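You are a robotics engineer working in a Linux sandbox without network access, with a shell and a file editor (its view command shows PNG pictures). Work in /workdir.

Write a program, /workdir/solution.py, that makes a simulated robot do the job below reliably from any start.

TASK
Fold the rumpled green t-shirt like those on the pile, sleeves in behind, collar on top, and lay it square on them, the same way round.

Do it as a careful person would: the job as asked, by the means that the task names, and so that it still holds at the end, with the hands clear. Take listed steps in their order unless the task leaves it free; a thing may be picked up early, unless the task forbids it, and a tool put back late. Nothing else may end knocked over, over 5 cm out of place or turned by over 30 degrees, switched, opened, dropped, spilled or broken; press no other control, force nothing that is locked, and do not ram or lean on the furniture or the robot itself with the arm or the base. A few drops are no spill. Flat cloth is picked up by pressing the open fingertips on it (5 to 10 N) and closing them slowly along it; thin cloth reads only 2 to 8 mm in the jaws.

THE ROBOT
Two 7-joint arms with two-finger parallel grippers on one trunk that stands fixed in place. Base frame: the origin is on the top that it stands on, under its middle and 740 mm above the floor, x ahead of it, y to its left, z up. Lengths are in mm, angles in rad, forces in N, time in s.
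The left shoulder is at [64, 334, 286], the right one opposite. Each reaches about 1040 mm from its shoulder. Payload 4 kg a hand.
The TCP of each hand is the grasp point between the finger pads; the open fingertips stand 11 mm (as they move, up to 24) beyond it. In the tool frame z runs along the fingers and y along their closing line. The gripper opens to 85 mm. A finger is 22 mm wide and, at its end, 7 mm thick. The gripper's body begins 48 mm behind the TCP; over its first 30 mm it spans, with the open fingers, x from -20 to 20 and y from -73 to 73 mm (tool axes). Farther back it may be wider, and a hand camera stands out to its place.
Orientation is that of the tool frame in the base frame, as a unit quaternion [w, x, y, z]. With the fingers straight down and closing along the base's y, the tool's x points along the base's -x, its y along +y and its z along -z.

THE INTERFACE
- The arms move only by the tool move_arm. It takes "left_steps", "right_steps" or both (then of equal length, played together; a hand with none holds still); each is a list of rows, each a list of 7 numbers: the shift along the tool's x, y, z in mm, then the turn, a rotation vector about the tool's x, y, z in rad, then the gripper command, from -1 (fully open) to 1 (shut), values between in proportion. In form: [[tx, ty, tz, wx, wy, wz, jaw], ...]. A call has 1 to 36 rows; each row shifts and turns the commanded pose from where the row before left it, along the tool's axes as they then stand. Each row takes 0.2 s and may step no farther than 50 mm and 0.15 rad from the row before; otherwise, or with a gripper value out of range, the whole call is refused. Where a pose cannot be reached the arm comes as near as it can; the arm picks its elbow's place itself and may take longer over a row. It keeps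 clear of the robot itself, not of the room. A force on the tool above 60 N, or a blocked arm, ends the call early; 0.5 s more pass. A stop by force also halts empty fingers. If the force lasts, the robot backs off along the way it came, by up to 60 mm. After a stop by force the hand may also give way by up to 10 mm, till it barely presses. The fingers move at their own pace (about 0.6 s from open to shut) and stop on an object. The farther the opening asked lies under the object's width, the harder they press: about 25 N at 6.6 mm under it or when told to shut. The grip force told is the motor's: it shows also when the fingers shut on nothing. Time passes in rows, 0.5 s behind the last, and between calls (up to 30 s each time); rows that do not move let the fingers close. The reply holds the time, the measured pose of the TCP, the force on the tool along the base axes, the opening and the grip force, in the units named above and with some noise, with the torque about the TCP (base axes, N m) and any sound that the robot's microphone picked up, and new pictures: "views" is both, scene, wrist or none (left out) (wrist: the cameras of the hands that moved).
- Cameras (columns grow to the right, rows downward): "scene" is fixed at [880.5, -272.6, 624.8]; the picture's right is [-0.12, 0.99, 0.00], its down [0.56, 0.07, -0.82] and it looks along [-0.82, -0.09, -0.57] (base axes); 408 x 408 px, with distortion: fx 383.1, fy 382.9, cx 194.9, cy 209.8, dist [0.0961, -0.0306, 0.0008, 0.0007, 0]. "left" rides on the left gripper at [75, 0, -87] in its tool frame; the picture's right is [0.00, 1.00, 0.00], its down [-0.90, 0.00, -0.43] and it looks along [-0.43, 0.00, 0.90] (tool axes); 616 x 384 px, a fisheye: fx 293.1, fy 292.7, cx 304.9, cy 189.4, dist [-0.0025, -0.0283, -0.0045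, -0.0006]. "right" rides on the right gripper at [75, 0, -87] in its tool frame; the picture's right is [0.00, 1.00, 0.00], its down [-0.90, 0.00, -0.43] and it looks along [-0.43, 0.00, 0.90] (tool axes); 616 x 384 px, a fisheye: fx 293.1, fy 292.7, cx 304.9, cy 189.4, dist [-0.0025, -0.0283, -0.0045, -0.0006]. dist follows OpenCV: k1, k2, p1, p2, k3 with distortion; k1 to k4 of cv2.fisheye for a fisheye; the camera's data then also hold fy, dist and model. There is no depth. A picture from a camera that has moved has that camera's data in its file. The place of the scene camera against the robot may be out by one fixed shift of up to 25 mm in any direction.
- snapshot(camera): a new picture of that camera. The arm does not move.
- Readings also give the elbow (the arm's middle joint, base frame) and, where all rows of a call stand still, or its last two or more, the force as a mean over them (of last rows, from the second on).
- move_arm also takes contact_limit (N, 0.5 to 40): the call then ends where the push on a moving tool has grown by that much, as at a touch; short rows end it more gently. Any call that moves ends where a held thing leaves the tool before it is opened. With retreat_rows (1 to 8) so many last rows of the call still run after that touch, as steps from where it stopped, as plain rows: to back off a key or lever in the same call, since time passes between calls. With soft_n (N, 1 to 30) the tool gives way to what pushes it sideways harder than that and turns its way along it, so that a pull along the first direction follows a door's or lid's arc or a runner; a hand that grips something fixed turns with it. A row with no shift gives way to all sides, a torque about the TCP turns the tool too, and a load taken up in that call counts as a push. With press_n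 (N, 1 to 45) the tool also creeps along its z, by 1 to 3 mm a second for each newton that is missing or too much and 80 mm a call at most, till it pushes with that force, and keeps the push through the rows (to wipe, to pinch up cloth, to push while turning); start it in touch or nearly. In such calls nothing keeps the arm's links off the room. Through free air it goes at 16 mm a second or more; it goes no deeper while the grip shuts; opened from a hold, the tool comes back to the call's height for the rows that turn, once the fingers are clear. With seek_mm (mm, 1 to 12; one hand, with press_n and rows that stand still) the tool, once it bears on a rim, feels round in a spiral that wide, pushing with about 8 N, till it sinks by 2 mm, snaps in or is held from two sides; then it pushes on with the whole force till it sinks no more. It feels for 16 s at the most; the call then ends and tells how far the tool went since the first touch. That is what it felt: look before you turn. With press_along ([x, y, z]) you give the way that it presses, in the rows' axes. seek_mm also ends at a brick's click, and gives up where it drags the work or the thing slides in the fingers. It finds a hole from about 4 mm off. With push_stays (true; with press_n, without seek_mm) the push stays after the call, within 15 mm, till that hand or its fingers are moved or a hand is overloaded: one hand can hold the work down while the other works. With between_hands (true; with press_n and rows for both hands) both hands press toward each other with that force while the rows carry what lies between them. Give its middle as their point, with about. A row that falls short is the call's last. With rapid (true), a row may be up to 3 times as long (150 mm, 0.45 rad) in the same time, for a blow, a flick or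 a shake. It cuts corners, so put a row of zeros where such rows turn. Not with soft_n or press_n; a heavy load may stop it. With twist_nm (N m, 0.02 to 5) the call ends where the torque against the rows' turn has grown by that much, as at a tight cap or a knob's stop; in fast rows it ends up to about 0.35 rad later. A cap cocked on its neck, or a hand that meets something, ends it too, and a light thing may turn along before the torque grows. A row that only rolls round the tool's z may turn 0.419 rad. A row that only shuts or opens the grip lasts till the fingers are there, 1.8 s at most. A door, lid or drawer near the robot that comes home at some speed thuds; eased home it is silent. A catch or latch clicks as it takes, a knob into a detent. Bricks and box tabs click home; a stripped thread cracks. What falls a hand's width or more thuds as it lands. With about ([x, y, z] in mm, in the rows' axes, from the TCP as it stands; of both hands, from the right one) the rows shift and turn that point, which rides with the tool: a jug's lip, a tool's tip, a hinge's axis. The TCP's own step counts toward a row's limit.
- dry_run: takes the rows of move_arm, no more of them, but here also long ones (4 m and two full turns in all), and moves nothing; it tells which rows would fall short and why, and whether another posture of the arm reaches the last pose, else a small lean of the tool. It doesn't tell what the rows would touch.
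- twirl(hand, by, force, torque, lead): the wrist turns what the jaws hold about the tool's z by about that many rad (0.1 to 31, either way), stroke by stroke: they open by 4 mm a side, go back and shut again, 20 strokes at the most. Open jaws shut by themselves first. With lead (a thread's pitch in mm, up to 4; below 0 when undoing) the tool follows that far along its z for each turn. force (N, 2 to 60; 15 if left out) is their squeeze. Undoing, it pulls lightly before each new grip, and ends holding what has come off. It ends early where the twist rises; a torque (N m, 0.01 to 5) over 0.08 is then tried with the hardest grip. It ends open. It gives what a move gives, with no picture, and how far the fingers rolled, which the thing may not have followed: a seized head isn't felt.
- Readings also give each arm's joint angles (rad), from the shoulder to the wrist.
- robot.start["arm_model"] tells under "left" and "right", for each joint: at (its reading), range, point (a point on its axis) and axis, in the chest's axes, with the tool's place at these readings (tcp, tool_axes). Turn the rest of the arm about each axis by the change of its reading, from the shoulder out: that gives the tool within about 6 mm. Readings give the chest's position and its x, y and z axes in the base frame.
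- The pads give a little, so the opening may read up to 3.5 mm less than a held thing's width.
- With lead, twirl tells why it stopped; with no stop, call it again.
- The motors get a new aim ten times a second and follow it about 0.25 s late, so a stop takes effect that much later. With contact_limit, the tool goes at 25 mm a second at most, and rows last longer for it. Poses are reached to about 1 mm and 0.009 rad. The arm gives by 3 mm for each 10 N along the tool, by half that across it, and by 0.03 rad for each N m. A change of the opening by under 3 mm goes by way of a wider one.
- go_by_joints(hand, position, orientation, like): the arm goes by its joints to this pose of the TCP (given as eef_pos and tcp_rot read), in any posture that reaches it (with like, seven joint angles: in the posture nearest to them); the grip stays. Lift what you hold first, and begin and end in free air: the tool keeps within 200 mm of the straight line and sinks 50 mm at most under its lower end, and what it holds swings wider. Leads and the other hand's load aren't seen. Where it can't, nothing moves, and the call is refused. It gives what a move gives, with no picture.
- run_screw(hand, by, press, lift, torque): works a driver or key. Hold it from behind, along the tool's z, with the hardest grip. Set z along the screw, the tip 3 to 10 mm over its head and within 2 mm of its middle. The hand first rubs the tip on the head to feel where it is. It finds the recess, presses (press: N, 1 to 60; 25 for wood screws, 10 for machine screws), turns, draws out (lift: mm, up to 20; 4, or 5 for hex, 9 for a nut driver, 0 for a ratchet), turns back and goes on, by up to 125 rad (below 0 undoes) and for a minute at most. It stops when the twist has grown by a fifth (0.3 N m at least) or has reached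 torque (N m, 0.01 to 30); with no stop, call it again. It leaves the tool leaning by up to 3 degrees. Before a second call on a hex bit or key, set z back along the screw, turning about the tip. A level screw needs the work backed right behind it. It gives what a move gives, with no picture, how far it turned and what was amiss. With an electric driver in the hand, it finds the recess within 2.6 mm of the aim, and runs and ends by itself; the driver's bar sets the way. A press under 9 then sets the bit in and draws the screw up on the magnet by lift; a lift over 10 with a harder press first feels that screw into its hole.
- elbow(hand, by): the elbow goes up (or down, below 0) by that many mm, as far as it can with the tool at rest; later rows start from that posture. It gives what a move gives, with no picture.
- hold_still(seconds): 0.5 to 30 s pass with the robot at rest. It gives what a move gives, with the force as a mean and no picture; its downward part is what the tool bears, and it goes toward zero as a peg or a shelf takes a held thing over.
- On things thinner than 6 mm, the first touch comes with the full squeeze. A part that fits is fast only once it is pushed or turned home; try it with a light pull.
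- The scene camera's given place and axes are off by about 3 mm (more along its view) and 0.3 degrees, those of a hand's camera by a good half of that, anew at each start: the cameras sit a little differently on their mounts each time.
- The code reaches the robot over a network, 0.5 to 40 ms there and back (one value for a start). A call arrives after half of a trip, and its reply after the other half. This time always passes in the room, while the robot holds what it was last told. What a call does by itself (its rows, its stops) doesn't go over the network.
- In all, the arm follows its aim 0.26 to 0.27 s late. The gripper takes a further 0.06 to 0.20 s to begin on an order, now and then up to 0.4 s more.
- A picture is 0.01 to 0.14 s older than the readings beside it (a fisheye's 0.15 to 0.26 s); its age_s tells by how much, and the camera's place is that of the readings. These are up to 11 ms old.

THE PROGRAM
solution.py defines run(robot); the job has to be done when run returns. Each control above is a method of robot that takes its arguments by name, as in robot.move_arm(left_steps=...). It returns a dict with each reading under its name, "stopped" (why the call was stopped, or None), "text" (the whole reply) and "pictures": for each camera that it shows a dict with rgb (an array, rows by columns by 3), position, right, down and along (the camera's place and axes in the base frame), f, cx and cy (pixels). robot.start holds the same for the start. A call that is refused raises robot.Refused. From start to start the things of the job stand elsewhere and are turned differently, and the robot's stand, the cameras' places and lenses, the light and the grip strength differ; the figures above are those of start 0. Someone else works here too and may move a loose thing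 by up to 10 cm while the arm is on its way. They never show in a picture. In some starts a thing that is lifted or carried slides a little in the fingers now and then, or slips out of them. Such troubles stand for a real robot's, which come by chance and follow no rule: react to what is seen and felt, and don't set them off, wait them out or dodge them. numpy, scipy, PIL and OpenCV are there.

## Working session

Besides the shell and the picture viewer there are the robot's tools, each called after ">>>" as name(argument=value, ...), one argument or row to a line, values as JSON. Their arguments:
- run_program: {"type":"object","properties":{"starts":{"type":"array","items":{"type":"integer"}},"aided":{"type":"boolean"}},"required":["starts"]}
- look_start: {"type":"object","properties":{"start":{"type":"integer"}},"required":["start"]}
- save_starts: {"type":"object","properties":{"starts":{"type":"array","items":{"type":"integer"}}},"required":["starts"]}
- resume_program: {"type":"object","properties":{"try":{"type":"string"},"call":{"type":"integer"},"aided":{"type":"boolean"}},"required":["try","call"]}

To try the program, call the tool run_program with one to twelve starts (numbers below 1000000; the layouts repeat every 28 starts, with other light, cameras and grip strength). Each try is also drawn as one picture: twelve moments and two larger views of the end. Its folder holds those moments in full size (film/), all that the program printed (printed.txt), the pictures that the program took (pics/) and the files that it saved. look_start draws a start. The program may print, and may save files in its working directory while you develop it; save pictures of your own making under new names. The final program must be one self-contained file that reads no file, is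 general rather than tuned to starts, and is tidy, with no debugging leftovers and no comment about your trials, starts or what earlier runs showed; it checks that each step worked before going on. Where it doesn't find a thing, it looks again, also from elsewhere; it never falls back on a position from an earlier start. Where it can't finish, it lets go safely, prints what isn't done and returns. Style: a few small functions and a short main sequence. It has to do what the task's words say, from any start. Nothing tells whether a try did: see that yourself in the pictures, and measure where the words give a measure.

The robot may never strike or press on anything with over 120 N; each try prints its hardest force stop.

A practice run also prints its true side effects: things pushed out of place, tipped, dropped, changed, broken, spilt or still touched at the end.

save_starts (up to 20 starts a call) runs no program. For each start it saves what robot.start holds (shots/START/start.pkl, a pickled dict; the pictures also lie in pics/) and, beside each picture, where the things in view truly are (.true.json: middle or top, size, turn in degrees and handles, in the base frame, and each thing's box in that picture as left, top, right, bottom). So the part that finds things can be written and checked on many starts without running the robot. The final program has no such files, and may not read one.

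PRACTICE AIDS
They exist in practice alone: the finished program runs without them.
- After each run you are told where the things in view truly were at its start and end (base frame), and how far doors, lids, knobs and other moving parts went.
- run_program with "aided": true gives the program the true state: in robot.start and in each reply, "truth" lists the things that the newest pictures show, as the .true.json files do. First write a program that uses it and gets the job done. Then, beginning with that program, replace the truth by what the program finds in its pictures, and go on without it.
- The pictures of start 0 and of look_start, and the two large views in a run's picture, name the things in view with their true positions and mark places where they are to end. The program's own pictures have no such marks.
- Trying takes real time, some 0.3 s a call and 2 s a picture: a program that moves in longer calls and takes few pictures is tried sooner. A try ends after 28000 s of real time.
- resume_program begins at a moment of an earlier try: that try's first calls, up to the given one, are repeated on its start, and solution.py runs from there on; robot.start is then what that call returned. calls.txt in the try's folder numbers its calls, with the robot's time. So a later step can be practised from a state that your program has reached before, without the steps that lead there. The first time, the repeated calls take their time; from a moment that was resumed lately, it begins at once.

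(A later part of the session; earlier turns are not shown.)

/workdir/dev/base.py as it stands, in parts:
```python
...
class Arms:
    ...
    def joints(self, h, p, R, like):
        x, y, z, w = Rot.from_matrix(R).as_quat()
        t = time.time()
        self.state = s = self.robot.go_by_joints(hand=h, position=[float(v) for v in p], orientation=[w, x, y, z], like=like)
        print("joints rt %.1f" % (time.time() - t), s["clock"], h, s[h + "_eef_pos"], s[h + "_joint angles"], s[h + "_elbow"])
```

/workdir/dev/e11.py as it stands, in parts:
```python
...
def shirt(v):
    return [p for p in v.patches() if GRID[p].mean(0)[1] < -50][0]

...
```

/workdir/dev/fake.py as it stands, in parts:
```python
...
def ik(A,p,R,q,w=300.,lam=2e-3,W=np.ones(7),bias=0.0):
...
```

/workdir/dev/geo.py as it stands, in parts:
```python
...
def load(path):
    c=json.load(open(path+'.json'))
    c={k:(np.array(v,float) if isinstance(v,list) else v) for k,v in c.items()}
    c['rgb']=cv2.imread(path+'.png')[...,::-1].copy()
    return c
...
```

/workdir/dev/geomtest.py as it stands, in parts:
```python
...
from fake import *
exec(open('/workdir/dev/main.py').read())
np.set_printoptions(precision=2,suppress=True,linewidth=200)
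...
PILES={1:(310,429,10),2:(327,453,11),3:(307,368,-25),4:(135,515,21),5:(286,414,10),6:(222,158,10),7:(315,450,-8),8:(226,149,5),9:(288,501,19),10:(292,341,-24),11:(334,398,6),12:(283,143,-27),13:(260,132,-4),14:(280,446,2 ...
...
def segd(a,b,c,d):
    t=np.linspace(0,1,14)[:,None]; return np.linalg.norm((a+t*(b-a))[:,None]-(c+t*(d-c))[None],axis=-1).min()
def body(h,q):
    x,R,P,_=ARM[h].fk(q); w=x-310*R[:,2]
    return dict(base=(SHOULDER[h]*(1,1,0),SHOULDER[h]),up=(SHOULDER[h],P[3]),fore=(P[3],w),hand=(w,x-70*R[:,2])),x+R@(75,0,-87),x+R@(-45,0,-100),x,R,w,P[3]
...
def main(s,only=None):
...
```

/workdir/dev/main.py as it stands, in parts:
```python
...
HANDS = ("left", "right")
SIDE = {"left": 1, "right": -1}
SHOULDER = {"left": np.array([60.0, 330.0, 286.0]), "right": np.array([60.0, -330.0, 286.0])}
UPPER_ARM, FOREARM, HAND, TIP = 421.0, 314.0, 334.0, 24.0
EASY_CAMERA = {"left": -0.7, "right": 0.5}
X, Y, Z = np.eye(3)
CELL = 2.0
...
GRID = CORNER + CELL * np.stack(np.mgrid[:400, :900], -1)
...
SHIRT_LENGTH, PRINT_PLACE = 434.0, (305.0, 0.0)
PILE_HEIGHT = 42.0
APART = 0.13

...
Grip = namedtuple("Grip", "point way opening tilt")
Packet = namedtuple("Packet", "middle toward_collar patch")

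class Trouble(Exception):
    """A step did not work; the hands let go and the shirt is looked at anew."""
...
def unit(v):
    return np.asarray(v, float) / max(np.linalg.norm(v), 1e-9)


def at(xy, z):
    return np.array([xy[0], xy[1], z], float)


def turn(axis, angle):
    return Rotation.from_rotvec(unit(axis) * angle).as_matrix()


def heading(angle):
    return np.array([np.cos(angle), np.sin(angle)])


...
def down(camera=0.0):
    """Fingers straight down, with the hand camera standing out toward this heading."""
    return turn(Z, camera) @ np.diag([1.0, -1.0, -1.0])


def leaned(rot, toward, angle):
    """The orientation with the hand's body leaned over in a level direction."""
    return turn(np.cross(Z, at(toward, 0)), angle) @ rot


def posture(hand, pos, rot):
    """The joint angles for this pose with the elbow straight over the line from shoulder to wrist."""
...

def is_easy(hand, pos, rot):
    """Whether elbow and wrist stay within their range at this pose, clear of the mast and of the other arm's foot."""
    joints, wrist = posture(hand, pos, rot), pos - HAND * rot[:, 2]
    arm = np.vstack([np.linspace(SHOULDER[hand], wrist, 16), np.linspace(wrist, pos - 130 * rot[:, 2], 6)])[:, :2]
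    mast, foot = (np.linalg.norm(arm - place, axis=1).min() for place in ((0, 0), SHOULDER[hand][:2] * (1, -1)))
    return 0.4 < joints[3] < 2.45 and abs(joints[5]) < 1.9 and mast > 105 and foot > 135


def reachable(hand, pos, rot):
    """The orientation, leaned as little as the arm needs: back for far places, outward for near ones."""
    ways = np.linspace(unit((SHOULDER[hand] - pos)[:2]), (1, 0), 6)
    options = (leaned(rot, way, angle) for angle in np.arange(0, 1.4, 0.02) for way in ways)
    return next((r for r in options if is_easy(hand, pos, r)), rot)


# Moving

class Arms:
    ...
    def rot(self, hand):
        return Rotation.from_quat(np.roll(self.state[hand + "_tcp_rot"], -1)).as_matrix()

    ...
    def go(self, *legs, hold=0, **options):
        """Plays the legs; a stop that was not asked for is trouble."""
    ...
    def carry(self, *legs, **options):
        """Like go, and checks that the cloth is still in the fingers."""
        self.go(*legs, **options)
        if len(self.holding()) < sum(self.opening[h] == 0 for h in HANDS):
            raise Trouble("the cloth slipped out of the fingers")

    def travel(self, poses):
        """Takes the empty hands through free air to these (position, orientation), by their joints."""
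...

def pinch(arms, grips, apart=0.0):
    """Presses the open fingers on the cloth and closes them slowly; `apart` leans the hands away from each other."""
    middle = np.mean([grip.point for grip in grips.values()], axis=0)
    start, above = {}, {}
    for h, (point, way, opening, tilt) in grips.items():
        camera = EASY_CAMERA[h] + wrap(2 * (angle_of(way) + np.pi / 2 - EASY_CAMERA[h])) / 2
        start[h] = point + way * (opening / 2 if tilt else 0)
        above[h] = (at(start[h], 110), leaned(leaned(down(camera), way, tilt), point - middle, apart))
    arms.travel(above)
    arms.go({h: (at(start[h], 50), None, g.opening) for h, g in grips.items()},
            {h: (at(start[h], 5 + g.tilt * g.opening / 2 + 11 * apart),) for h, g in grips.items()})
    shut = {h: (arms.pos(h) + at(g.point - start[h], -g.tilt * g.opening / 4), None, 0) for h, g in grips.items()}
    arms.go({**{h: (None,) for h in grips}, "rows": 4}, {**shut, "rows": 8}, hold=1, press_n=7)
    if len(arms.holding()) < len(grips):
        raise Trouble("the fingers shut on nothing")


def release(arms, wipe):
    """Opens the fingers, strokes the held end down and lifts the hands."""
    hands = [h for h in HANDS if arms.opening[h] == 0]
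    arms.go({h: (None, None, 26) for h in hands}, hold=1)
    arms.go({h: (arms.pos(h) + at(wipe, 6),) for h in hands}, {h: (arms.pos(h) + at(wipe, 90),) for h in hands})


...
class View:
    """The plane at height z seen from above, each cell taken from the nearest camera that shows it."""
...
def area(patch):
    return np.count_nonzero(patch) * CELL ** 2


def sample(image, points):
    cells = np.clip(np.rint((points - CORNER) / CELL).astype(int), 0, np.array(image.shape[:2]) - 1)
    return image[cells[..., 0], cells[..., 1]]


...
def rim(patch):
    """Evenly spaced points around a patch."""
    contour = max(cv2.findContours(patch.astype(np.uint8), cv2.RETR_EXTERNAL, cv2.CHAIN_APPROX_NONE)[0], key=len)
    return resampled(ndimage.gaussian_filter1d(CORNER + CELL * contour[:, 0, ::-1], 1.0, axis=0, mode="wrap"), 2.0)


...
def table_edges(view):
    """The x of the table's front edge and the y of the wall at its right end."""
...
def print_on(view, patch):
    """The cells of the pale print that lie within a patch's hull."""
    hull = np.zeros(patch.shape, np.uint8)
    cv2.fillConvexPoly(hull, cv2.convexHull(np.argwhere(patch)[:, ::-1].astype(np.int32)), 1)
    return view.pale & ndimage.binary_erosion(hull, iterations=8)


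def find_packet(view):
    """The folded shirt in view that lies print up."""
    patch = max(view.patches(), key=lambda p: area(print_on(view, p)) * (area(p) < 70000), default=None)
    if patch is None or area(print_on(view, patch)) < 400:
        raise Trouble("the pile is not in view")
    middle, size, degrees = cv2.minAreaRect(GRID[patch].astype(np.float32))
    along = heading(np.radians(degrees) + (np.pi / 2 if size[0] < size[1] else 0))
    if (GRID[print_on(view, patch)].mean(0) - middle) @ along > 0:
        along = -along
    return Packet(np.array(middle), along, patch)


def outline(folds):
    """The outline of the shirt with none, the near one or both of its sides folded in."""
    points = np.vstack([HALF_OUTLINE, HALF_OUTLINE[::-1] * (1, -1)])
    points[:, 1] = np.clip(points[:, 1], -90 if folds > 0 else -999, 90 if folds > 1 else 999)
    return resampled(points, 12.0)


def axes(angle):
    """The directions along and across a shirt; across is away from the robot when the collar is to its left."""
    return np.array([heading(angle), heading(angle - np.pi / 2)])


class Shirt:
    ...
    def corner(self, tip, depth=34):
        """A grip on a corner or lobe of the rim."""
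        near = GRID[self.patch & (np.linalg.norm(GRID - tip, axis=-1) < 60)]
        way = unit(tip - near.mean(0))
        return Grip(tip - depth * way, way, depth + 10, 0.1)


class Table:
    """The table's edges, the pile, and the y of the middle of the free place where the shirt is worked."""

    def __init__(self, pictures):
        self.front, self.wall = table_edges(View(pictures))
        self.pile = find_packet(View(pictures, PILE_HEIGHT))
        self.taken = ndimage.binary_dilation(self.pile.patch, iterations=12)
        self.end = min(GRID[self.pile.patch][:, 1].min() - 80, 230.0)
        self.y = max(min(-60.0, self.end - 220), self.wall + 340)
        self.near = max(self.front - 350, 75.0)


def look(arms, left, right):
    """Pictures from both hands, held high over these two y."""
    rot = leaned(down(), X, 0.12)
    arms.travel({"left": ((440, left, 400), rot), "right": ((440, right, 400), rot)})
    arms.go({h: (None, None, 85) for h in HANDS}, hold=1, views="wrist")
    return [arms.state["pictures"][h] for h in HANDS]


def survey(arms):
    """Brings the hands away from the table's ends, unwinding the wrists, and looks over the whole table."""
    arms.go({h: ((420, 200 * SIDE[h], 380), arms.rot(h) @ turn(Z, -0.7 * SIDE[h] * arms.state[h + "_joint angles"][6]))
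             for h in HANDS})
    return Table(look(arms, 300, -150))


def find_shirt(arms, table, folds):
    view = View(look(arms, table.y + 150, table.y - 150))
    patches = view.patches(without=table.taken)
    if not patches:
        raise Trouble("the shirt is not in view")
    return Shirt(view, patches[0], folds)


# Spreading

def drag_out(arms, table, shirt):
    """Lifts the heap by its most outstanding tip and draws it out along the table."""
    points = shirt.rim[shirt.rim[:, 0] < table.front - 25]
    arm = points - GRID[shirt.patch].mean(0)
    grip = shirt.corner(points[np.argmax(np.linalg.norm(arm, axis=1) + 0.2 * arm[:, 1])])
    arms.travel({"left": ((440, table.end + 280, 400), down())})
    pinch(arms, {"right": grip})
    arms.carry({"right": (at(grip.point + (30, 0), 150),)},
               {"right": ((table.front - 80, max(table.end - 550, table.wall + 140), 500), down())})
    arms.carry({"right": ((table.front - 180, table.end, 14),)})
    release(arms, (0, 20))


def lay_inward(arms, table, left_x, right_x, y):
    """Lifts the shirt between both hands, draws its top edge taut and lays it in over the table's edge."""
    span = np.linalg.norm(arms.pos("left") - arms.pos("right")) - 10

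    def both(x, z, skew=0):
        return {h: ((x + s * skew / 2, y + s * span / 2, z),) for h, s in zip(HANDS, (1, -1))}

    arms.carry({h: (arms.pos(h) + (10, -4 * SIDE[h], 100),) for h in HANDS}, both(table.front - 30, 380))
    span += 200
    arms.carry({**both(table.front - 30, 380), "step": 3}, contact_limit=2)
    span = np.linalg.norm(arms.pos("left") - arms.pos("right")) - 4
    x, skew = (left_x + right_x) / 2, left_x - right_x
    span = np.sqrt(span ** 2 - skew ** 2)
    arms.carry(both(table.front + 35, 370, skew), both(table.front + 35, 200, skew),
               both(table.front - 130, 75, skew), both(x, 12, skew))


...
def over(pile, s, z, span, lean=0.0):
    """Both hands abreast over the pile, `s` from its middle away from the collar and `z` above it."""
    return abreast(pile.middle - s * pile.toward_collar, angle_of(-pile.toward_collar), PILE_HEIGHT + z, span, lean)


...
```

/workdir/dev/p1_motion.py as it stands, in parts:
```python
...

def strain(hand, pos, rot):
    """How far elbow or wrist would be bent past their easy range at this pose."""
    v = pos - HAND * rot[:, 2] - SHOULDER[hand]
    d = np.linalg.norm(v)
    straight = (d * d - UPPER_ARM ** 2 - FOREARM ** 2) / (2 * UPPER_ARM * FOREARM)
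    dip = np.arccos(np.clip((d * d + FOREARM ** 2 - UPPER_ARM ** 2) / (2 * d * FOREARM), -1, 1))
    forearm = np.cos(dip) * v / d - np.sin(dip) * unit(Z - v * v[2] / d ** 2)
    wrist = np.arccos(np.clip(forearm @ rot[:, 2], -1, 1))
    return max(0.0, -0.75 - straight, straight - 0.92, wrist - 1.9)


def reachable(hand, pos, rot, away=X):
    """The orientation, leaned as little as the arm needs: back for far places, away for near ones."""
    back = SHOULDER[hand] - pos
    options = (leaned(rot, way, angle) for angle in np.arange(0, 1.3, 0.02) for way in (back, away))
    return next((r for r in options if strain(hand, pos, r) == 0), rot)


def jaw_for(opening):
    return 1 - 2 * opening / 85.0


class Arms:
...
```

View /workdir/runs/024_start26/film.png

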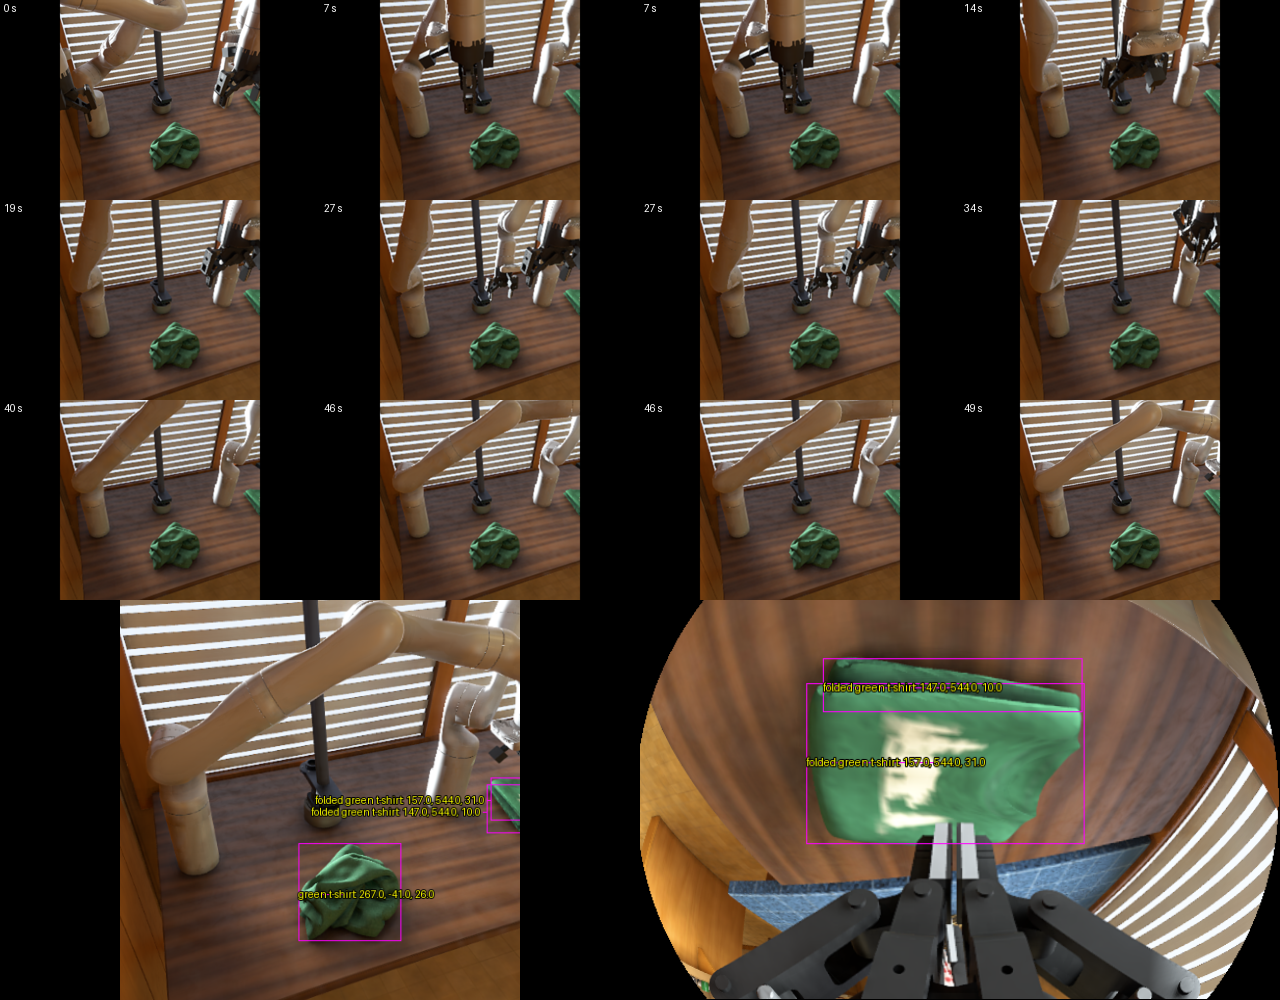

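```bash
cd /workdir && python3 - <<'E'
s=open('dev/main.py').read()
def rep(a,b):
    global s
    assert s.count(a)==1,a
    s=s.replace(a,b)
rep('''    arm = np.vstack([np.linspace(SHOULDER[hand], wrist, 16), np.linspace(wrist, pos - 130 * rot[:, 2], 6)])[:, :2]
''','''    arm = np.vstack([np.linspace(SHOULDER[hand], wrist, 16), np.linspace(wrist, pos + rot @ CAMERA, 6)])[:, :2]
''')
rep('''EASY_CAMERA = {''','''CAMERA = np.array([75.0, 0.0, -120.0])
EASY_CAMERA = {''')
open('dev/main.py','w').write(s)
E
cat > /tmp/t.py <<'E'
import sys; sys.argv=['x']
exec(open('/workdir/dev/geomtest.py').read().split("if __name__")[0])
TP={**PILES,4:(143,523,21),21:(242,550,-15),24:(241,527,28),26:(170,540,-14),10:(294,345,-22),14:(284,450,28)}
for s in (5,3,10,22,9,14,27,21,24,4,26,6,25):
    x,y,a=TP[s]; d=axes(np.radians(a)); pile=Packet(np.array([x,y],float),-d[0],None)
    out=[]
    for sz in ((-62,394),(140,190),(0,85),(-50,24),(-90,30),(-90,110)):
        p,r=over(pile,*sz,143)['right']; R=reachable('right',p,r); b=-R[:,2]
        out.append('%5.2f/%5.2f%s'%(np.arctan2(b[:2]@d[0],b[2]),np.arctan2(b[:2]@d[1],b[2]),' ' if is_easy('right',p,R) else '!'))
    p,r=over(pile,-50,24,143)['left']; R=reachable('left',p,r); b=-R[:,2]
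    print('%2d'%s,*out,' L %.2f/%.2f'%(np.arctan2(b[:2]@d[0],b[2]),np.arctan2(b[:2]@d[1],b[2])))
E
python3 /tmp/t.py
```

```text
 5 -0.13/ 0.40  -0.18/ 0.35   0.00/ 0.13   0.00/ 0.13   0.00/ 0.13   0.00/ 0.13   L -0.00/-0.13
 3  0.05/ 0.39   0.00/ 0.13   0.00/ 0.13   0.00/ 0.13   0.14/ 0.16   0.14/ 0.16   L -0.00/-0.13
10  0.03/ 0.33  -0.00/ 0.13  -0.00/ 0.13  -0.00/ 0.13   0.04/ 0.17   0.04/ 0.17   L 0.00/-0.13
22  0.03/ 0.37  -0.00/ 0.13  -0.00/ 0.13  -0.00/ 0.13   0.03/ 0.16   0.03/ 0.16   L 0.00/-0.13
 9 -0.30/ 0.56  -0.44/ 0.58  -0.14/ 0.31  -0.06/ 0.21  -0.01/ 0.15  -0.04/ 0.20   L -0.00/-0.13
14 -0.29/ 0.43  -0.44/ 0.47  -0.07/ 0.20   0.00/ 0.13   0.00/ 0.13   0.00/ 0.13   L 0.05/-0.10
27 -0.25/ 0.34  -0.43/ 0.40  -0.03/ 0.15  -0.00/ 0.13  -0.00/ 0.13  -0.00/ 0.13   L 0.17/-0.02
21  0.00/ 0.13! -0.04/ 0.49   0.08/ 0.38   0.60/ 0.40   0.00/ 0.13!  0.00/ 0.13!  L -0.00/-0.13
24 -0.38/ 0.57  -0.57/ 0.63  -0.20/ 0.34  -0.09/ 0.24  -0.04/ 0.18  -0.07/ 0.22   L -0.00/-0.13
 4  0.00/ 0.13! -0.33/ 0.55   0.03/ 0.35   0.41/ 0.69   0.00/ 0.13!  0.00/ 0.13!  L -0.00/-0.13
26  0.00/ 0.13! -0.01/ 0.39   1.08/ 0.81   0.00/ 0.13!  0.00/ 0.13!  0.00/ 0.13!  L -0.00/-0.13
 6  0.00/ 0.13   0.00/ 0.13   0.00/ 0.13   0.00/ 0.13   0.00/ 0.13   0.00/ 0.13   L 0.49/-0.05
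25 -0.00/ 0.13  -0.00/ 0.13  -0.00/ 0.13  -0.00/ 0.13   0.08/ 0.12   0.08/ 0.12   L 0.13/-0.18
```

```bash
cd /workdir && cat > /tmp/t.py <<'E'
import sys,re; sys.argv=['x']
exec(open('/workdir/dev/geomtest.py').read().split("if __name__")[0])
np.set_printoptions(precision=0)
for s in (4,21,26,24,10,14):
    for l in open(f'/workdir/runs/024_start{s}/moves.txt'):
        if ' move_' not in l or int(l.split()[0]) not in (13,15,16): continue
        q=[np.array(x.split(),float) for x in re.findall(r'q\[(.*?)\]',l)]; P=[np.array(x.split(),float) for x in re.findall(r'[lr] \[(.*?)\]',l)]
        B=[]
        for h,qq,p in zip(HANDS,q,P):
            R=ARM[h].fk(qq)[1]; qq=ik(ARM[h],p,R,qq)[0]; B.append(body(h,qq))
        L,R=B; cam=R[1]; ds=sorted((round(segd(*a,*b)),k+'-'+m) for k,a in L[0].items() for m,b in {**R[0],'cam':(cam-35*R[4][:,1],cam+35*R[4][:,1])}.items())
        print(s,l.split()[0],'cam',cam,'wrist',R[5],ds[:4])
E
python3 /tmp/t.py; python3 -c "
import pickle,numpy as np
S=pickle.load(open('/workdir/shots/0/start.pkl','rb')); print(np.round(S['arm_model']['left']['point']))"
```

```text
4 13 cam [183. 320. 443.] wrist [338. 267. 612.] [(172, 'up-cam'), (194, 'up-hand'), (200, 'base-cam'), (233, 'hand-hand')]
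4 15 cam [192. 332. 106.] wrist [281. 288. 319.] [(104, 'base-cam'), (126, 'base-hand'), (171, 'up-hand'), (200, 'up-cam')]
4 16 cam [174. 325. 177.] wrist [341. 318. 343.] [(94, 'base-cam'), (117, 'base-hand'), (127, 'up-cam'), (140, 'up-hand')]
21 13 cam [182. 364. 456.] wrist [261. 259. 652.] [(133, 'up-cam'), (178, 'up-hand'), (205, 'base-cam'), (217, 'hand-hand')]
21 15 cam [191. 379. 144.] wrist [237. 378. 375.] [(108, 'base-cam'), (173, 'up-cam'), (176, 'base-hand'), (176, 'up-hand')]
21 16 cam [135. 380. 167.] wrist [212. 317. 381.] [(72, 'base-cam'), (127, 'up-cam'), (137, 'base-hand'), (137, 'up-hand')]
26 13 cam [139. 358. 442.] wrist [316. 271. 570.] [(118, 'up-cam'), (164, 'up-hand'), (167, 'base-cam'), (221, 'hand-hand')]
26 15 cam [174. 348. 199.] wrist [190. 307. 430.] [(81, 'base-cam'), (117, 'up-cam'), (132, 'base-hand'), (132, 'up-hand')]
26 16 cam [178. 354. 208.] wrist [219. 334. 439.] [(86, 'base-cam'), (112, 'up-cam'), (149, 'base-hand'), (149, 'up-hand')]
24 13 cam [251. 314. 487.] wrist [196. 231. 700.] [(208, 'hand-hand'), (233, 'up-cam'), (235, 'up-hand'), (249, 'base-cam')]
24 15 cam [263. 341. 147.] wrist [225. 324. 378.] [(169, 'base-hand'), (169, 'up-hand'), (172, 'base-cam'), (181, 'hand-hand')]
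24 16 cam [227. 334. 255.] wrist [189. 366. 485.] [(137, 'base-cam'), (141, 'up-cam'), (148, 'base-hand'), (148, 'up-hand')]
10 13 cam [200. 201. 526.] wrist [179. 220. 759.] [(178, 'hand-hand'), (237, 'up-hand'), (245, 'hand-cam'), (249, 'fore-hand')]
10 15 cam [223. 218. 172.] wrist [218. 279. 399.] [(164, 'base-hand'), (164, 'hand-hand'), (165, 'up-hand'), (171, 'base-cam')]
10 16 cam [193. 221. 252.] wrist [207. 251. 485.] [(135, 'base-hand'), (138, 'up-hand'), (148, 'base-cam'), (151, 'up-cam')]
14 13 cam [301. 249. 507.] wrist [259. 208. 735.] [(190, 'hand-hand'), (265, 'hand-cam'), (292, 'up-hand'), (298, 'fore-hand')]
14 15 cam [323. 292. 167.] wrist [300. 337. 397.] [(163, 'hand-hand'), (212, 'fore-hand'), (212, 'hand-fore'), (214, 'fore-fore')]
14 16 cam [272. 269. 261.] wrist [242. 323. 488.] [(164, 'hand-hand'), (181, 'base-hand'), (181, 'up-hand'), (196, 'base-cam')]
[[  60.  330. -128.]
 [  64.  334.    0.]
 [ 165.  250.  165.]
 [ 257.  158.  330.]
 [ 384.   -5.  306.]
 [ 452.  -86.  293.]
 [ 452.  -86.  126.]]
```

```bash
cd /workdir && python3 - <<'E'
s=open('dev/main.py').read()
def rep(a,b):
    global s
    assert s.count(a)==1,a
    s=s.replace(a,b)
rep('''    arm = np.vstack([np.linspace(SHOULDER[hand], wrist, 16), np.linspace(wrist, pos + rot @ CAMERA, 6)])[:, :2]
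    mast, foot = (np.linalg.norm(arm - place, axis=1).min() for place in ((0, 0), SHOULDER[hand][:2] * (1, -1)))
    return 0.4 < joints[3] < 2.45 and abs(joints[5]) < 1.9 and mast > 105 and foot > 135
''','''    arm = np.vstack([np.linspace(SHOULDER[hand], wrist, 16), np.linspace(wrist, pos + rot @ CAMERA, 6)])[:, :2]
    mast, foot = (np.linalg.norm(arm - place, axis=1).min() for place in ((0, 0), SHOULDER[hand][:2] * (1, -1)))
    return 0.3 < joints[3] < 2.45 and abs(joints[5]) < 1.9 and mast > 105 and foot > 120
''')
open('dev/main.py','w').write(s)
E
cat > /tmp/t.py <<'E'
import sys; sys.argv=['x']
exec(open('/workdir/dev/geomtest.py').read().split("if __name__")[0])
TP={**PILES,4:(143,523,21),21:(242,550,-15),24:(241,527,28),26:(170,540,-14),10:(294,345,-22),14:(284,450,28)}
for s in (5,3,10,22,9,14,27,21,24,4,26,6,25):
    x,y,a=TP[s]; d=axes(np.radians(a)); pile=Packet(np.array([x,y],float),-d[0],None)
    out=[]
    for sz in ((-62,394),(140,190),(0,85),(-50,24),(-70,30),(-90,30),(-50,110)):
        p,r=over(pile,*sz,143)['right']; R=reachable('right',p,r); b=-R[:,2]
        out.append('%5.2f/%5.2f%s'%(np.arctan2(b[:2]@d[0],b[2]),np.arctan2(b[:2]@d[1],b[2]),' ' if is_easy('right',p,R) else '!'))
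    p,r=over(pile,-50,24,143)['left']; R=reachable('left',p,r); b=-R[:,2]
    print('%2d'%s,*out,' L %.2f/%.2f'%(np.arctan2(b[:2]@d[0],b[2]),np.arctan2(b[:2]@d[1],b[2])))
E
python3 /tmp/t.py
```

```text
 5 -0.12/ 0.39  -0.17/ 0.34   0.00/ 0.13   0.00/ 0.13   0.00/ 0.13   0.00/ 0.13   0.00/ 0.13   L -0.00/-0.13
 3  0.05/ 0.37   0.00/ 0.13   0.00/ 0.13   0.00/ 0.13   0.00/ 0.13   0.02/ 0.14   0.00/ 0.13   L -0.00/-0.13
10  0.03/ 0.31  -0.00/ 0.13  -0.00/ 0.13  -0.00/ 0.13  -0.00/ 0.13  -0.00/ 0.13  -0.00/ 0.13   L 0.00/-0.13
22  0.03/ 0.35  -0.00/ 0.13  -0.00/ 0.13  -0.00/ 0.13  -0.00/ 0.13  -0.00/ 0.13  -0.00/ 0.13   L 0.00/-0.13
 9 -0.29/ 0.54  -0.43/ 0.56  -0.12/ 0.29  -0.05/ 0.20  -0.02/ 0.16   0.00/ 0.13  -0.07/ 0.23   L -0.00/-0.13
14 -0.28/ 0.41  -0.42/ 0.45  -0.06/ 0.18   0.00/ 0.13   0.00/ 0.13   0.00/ 0.13   0.00/ 0.13   L 0.05/-0.10
27 -0.24/ 0.33  -0.41/ 0.39  -0.02/ 0.14  -0.00/ 0.13  -0.00/ 0.13  -0.00/ 0.13  -0.00/ 0.13   L 0.17/-0.02
21  1.36/ 1.19  -0.04/ 0.47   0.02/ 0.37   0.52/ 0.36   0.52/ 0.36   0.80/ 0.53   0.45/ 0.60   L -0.00/-0.13
24 -0.36/ 0.55  -0.55/ 0.61  -0.18/ 0.32  -0.08/ 0.22  -0.05/ 0.19  -0.02/ 0.16  -0.12/ 0.27   L -0.00/-0.13
 4  0.64/ 0.93  -0.31/ 0.53  -0.04/ 0.29   0.20/ 0.42   0.43/ 0.45   0.81/ 0.77   0.20/ 0.42   L -0.00/-0.13
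26  0.00/ 0.13! -0.01/ 0.37   0.61/ 0.42   0.00/ 0.13!  0.00/ 0.13!  0.00/ 0.13!  0.00/ 0.13!  L -0.00/-0.13
 6  0.00/ 0.13   0.00/ 0.13   0.00/ 0.13   0.00/ 0.13   0.00/ 0.13   0.00/ 0.13   0.00/ 0.13   L 0.49/-0.05
25 -0.00/ 0.13  -0.00/ 0.13  -0.00/ 0.13  -0.00/ 0.13  -0.00/ 0.13   0.08/ 0.12  -0.00/ 0.13   L 0.13/-0.18
```

```bash
cd /workdir && python3 - <<'E'
s=open('dev/main.py').read()
a=s.index('def is_easy'); b=s.index('# Moving')
s=s[:a]+'''def strain(hand, pos, rot):
    """By how much this pose overtaxes elbow and wrist, or brings the arm near the mast or the other arm's foot."""
    wrist, foot = pos - HAND * rot[:, 2], SHOULDER[hand] * (1, -1, 1)
    arm = np.vstack([np.linspace(SHOULDER[hand], wrist, 16), np.linspace(wrist, pos - 130 * rot[:, 2], 6)])
    reach, camera = np.linalg.norm(wrist - SHOULDER[hand]), pos + rot @ CAMERA - foot
    return np.clip([3 * (reach - 724), 3 * (270 - reach), 500 * (abs(posture(hand, pos, rot)[5]) - 1.9),
                    105 - np.hypot(*arm.T[:2]).min(), 135 - np.hypot(*(arm - foot).T[:2]).min(),
                    118 - np.linalg.norm(np.maximum(camera, (-999, -999, 0)))], 0, None).sum()


def reachable(hand, pos, rot):
    """The orientation, leaned as little as the arm needs: back for far places, outward for near ones."""
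    best = (strain(hand, pos, rot), rot)
    for angle in np.arange(0.02, 1.3, 0.02):
        if 25 * angle > best[0]:
            break
        options = (leaned(rot, way, angle) for way in np.linspace(unit((SHOULDER[hand] - pos)[:2]), (1, 0), 6))
        best = min(best, *((25 * angle + strain(hand, pos, r), r) for r in options), key=lambda option: option[0])
    return best[1]


'''+s[b:]
open('dev/main.py','w').write(s)
E
sed -i "s/' ' if is_easy('right',p,R) else '!'/'(%2.0f)'%strain('right',p,R)/" /tmp/t.py; time python3 /tmp/t.py
```

```text
 5 -0.12/ 0.39( 0) -0.17/ 0.34( 0)  0.00/ 0.13( 0)  0.00/ 0.13( 0)  0.00/ 0.13( 0)  0.00/ 0.13( 0)  0.00/ 0.13( 0)  L 0.02/-0.12
 3  0.05/ 0.39( 0)  0.00/ 0.13( 0)  0.00/ 0.13( 0)  0.00/ 0.13( 0)  0.00/ 0.13( 0)  0.06/ 0.12( 0)  0.00/ 0.13( 0)  L -0.00/-0.13
10  0.03/ 0.31( 0) -0.00/ 0.13( 0) -0.00/ 0.13( 0) -0.00/ 0.13( 0) -0.00/ 0.13( 0)  0.10/ 0.12( 0) -0.00/ 0.13( 0)  L 0.00/-0.13
22  0.03/ 0.35( 0) -0.00/ 0.13( 0) -0.00/ 0.13( 0) -0.00/ 0.13( 0) -0.00/ 0.13( 0)  0.04/ 0.14( 0) -0.00/ 0.13( 0)  L 0.00/-0.13
 9 -0.29/ 0.54( 0) -0.44/ 0.58( 0) -0.12/ 0.29( 0) -0.05/ 0.20( 0) -0.02/ 0.16( 0) -0.01/ 0.15( 0) -0.08/ 0.25( 0)  L -0.00/-0.13
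14 -0.28/ 0.41( 0) -0.44/ 0.47( 0) -0.07/ 0.20( 0)  0.00/ 0.13( 0)  0.00/ 0.13( 0)  0.00/ 0.13( 0)  0.00/ 0.13( 0)  L 0.05/-0.10
27 -0.25/ 0.34( 0) -0.41/ 0.39( 0) -0.02/ 0.14( 0) -0.00/ 0.13( 0) -0.00/ 0.13( 0) -0.00/ 0.13( 0) -0.00/ 0.13( 0)  L 0.17/-0.02
21  0.63/ 0.77( 0) -0.04/ 0.47( 0)  0.08/ 0.38( 0)  0.20/ 0.34( 1)  0.56/ 0.38( 0)  0.72/ 0.47( 0)  0.24/ 0.39( 0)  L -0.00/-0.13
24 -0.36/ 0.55( 0) -0.57/ 0.63( 0) -0.18/ 0.32( 0) -0.09/ 0.24( 0) -0.06/ 0.21( 0) -0.04/ 0.18( 0) -0.12/ 0.27( 0)  L -0.00/-0.13
 4  0.64/ 0.93( 0) -0.31/ 0.53( 0)  0.03/ 0.33( 0)  0.36/ 0.63( 0)  0.50/ 0.51( 0)  0.81/ 0.77( 0)  0.36/ 0.63( 0)  L -0.00/-0.13
26  1.10/ 0.81( 0) -0.01/ 0.39( 0)  0.57/ 0.40( 0)  0.93/ 0.64(31)  0.97/ 0.67(46)  0.74/ 0.48(76)  0.93/ 0.64(31)  L -0.00/-0.13
 6  0.00/ 0.13( 0)  0.00/ 0.13( 0)  0.00/ 0.13( 0)  0.00/ 0.13( 0)  0.00/ 0.13( 0)  0.00/ 0.13( 0)  0.00/ 0.13( 0)  L 0.49/-0.05
25 -0.00/ 0.13( 0) -0.00/ 0.13( 0) -0.00/ 0.13( 0) -0.00/ 0.13( 0) -0.00/ 0.13( 0) -0.00/ 0.13( 0) -0.00/ 0.13( 0)  L 0.13/-0.18
real	0m8.378s
user	0m7.698s
sys	0m0.251s
```

```bash
cd /workdir && python3 - <<'E'
s=open('dev/main.py').read()
def rep(a,b):
    global s
    assert s.count(a)==1,a
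    s=s.replace(a,b)
def between(a,b,new):
    global s
    i=s.index(a); j=s.index(b,i) if b else len(s)
    s=s[:i]+new+s[j:]
rep('''Packet = namedtuple("Packet", "middle toward_collar patch")''','''Packet = namedtuple("Packet", "middle toward_collar size patch print")''')
rep('''def pinch(arms, grips, apart=0.0):''','''def pinch(arms, grips, apart=0.0, level=0.0):''')
rep('''above[h] = (at(start[h], 110),''','''above[h] = (at(start[h], level + 110),''')
rep('''(at(start[h], 50), None, g.opening)''','''(at(start[h], level + 50), None, g.opening)''')
rep('''(at(start[h], 5 + g.tilt''','''(at(start[h], level + 5 + g.tilt''')
between('def find_packet(view):','def outline(','''def packets(view):
    """The folded shirts in view that lie print up, the one that shows most of its print first."""
    found = []
    for patch in view.patches():
        pale = GRID[print_on(view, patch)]
        if 25000 < area(patch) < 70000 and len(pale) * CELL ** 2 > 400:
            middle, size, degrees = cv2.minAreaRect(GRID[patch].astype(np.float32))
            along = heading(np.radians(degrees) + (np.pi / 2 if size[0] < size[1] else 0))
            along *= np.sign((middle - pale.mean(0)) @ along) or 1
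            found.append(Packet(np.array(middle), along, np.sort(size), patch, pale))
    return sorted(found, key=lambda packet: -len(packet.print))


''')
between('class Table:','def look(','''class Table:
    """The table's edges, the pile, and the free place where the shirt is worked."""

    def __init__(self, pictures):
        self.front, self.wall = table_edges(View(pictures))
        self.near = max(self.front - 350, 75.0)
        found = packets(View(pictures, PILE_HEIGHT))
        if not found:
            raise Trouble("the pile is not in view")
        self.set_pile(found[0])

    def set_pile(self, pile):
        self.pile, self.taken = pile, ndimage.binary_dilation(pile.patch, iterations=12)
        self.end = min(GRID[pile.patch][:, 1].min() - 80, 230.0)
        self.y = max(min(-60.0, self.end - 220), self.wall + 340)

    def follow_pile(self, pictures):
        """Notes where the pile is now, if it can be seen bare."""
        for pile in packets(View(pictures, PILE_HEIGHT)):
            if np.linalg.norm(pile.middle - self.pile.middle) < 130 and np.abs(pile.size - PILE_SIZE).max() < 30:
                self.set_pile(pile)
                return True
        return False


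''')
rep('PILE_HEIGHT = 42.0\n','PILE_HEIGHT, PILE_SIZE = 42.0, (185.0, 218.0)\n')
between('def survey(arms):','# Spreading','''def survey(arms):
    """Brings the hands away from the table's ends, unwinding the wrists, and looks over the whole table."""
    arms.go({h: ((420, 200 * SIDE[h], 380), arms.rot(h) @ turn(Z, -0.7 * SIDE[h] * arms.state[h + "_joint angles"][6]))
             for h in HANDS})
    for places in ((300, -150), (450, -250), (150, -200)):
        try:
            return Table(look(arms, *places))
        except Trouble as trouble:
            print("Looking again:", trouble)
    raise Trouble("the table and the pile were not found")


def look_at_pile(arms, table):
    y = table.pile.middle[1]
    return look(arms, y, min(y - 300, 0))[:1]


def find_shirt(arms, table):
    """The view of the free place and the shirt's patch in it; no patch if the shirt is not there."""
    for shift in (0, 120):
        pictures = look(arms, table.y + shift + 150, table.y + shift - 150)
        table.follow_pile(pictures)
        view = View(pictures)
        on_table = ndimage.binary_dilation(table.taken, iterations=10) | (GRID[..., 0] > table.front + 100)
        patches = [p for p in view.patches(without=table.taken) if area(p & ~on_table) > 8000]
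        if patches:
            return view, patches[0]
    return view, None


''')
between('def drag_out(','def lay_inward(','''def drag_out(arms, table, shirt, liking):
    """Lifts the shirt by an outstanding tip, rather one in the direction liked, and draws it out along the table."""
    points = shirt.rim[(shirt.rim[:, 0] < table.front - 25) & ~sample(ndimage.binary_dilation(table.taken, iterations=8), shirt.rim)]
    arm = points - GRID[shirt.patch].mean(0)
    grip = shirt.corner(points[np.argmax(np.linalg.norm(arm, axis=1) + 0.2 * arm @ liking)])
    arms.travel({"left": ((440, table.end + 280, 400), down())})
    pinch(arms, {"right": grip})
    arms.carry({"right": (at(grip.point + (30, 0), 150),)},
               {"right": ((table.front - 80, max(table.end - 550, table.wall + 150), 500), down())})
    arms.carry({"right": ((table.front - 180, table.end, 14),)})
    release(arms, (0, 20))


''')
open('dev/main_tmp.py','w').write(s)
E
echo
```

```text
(no output)
```

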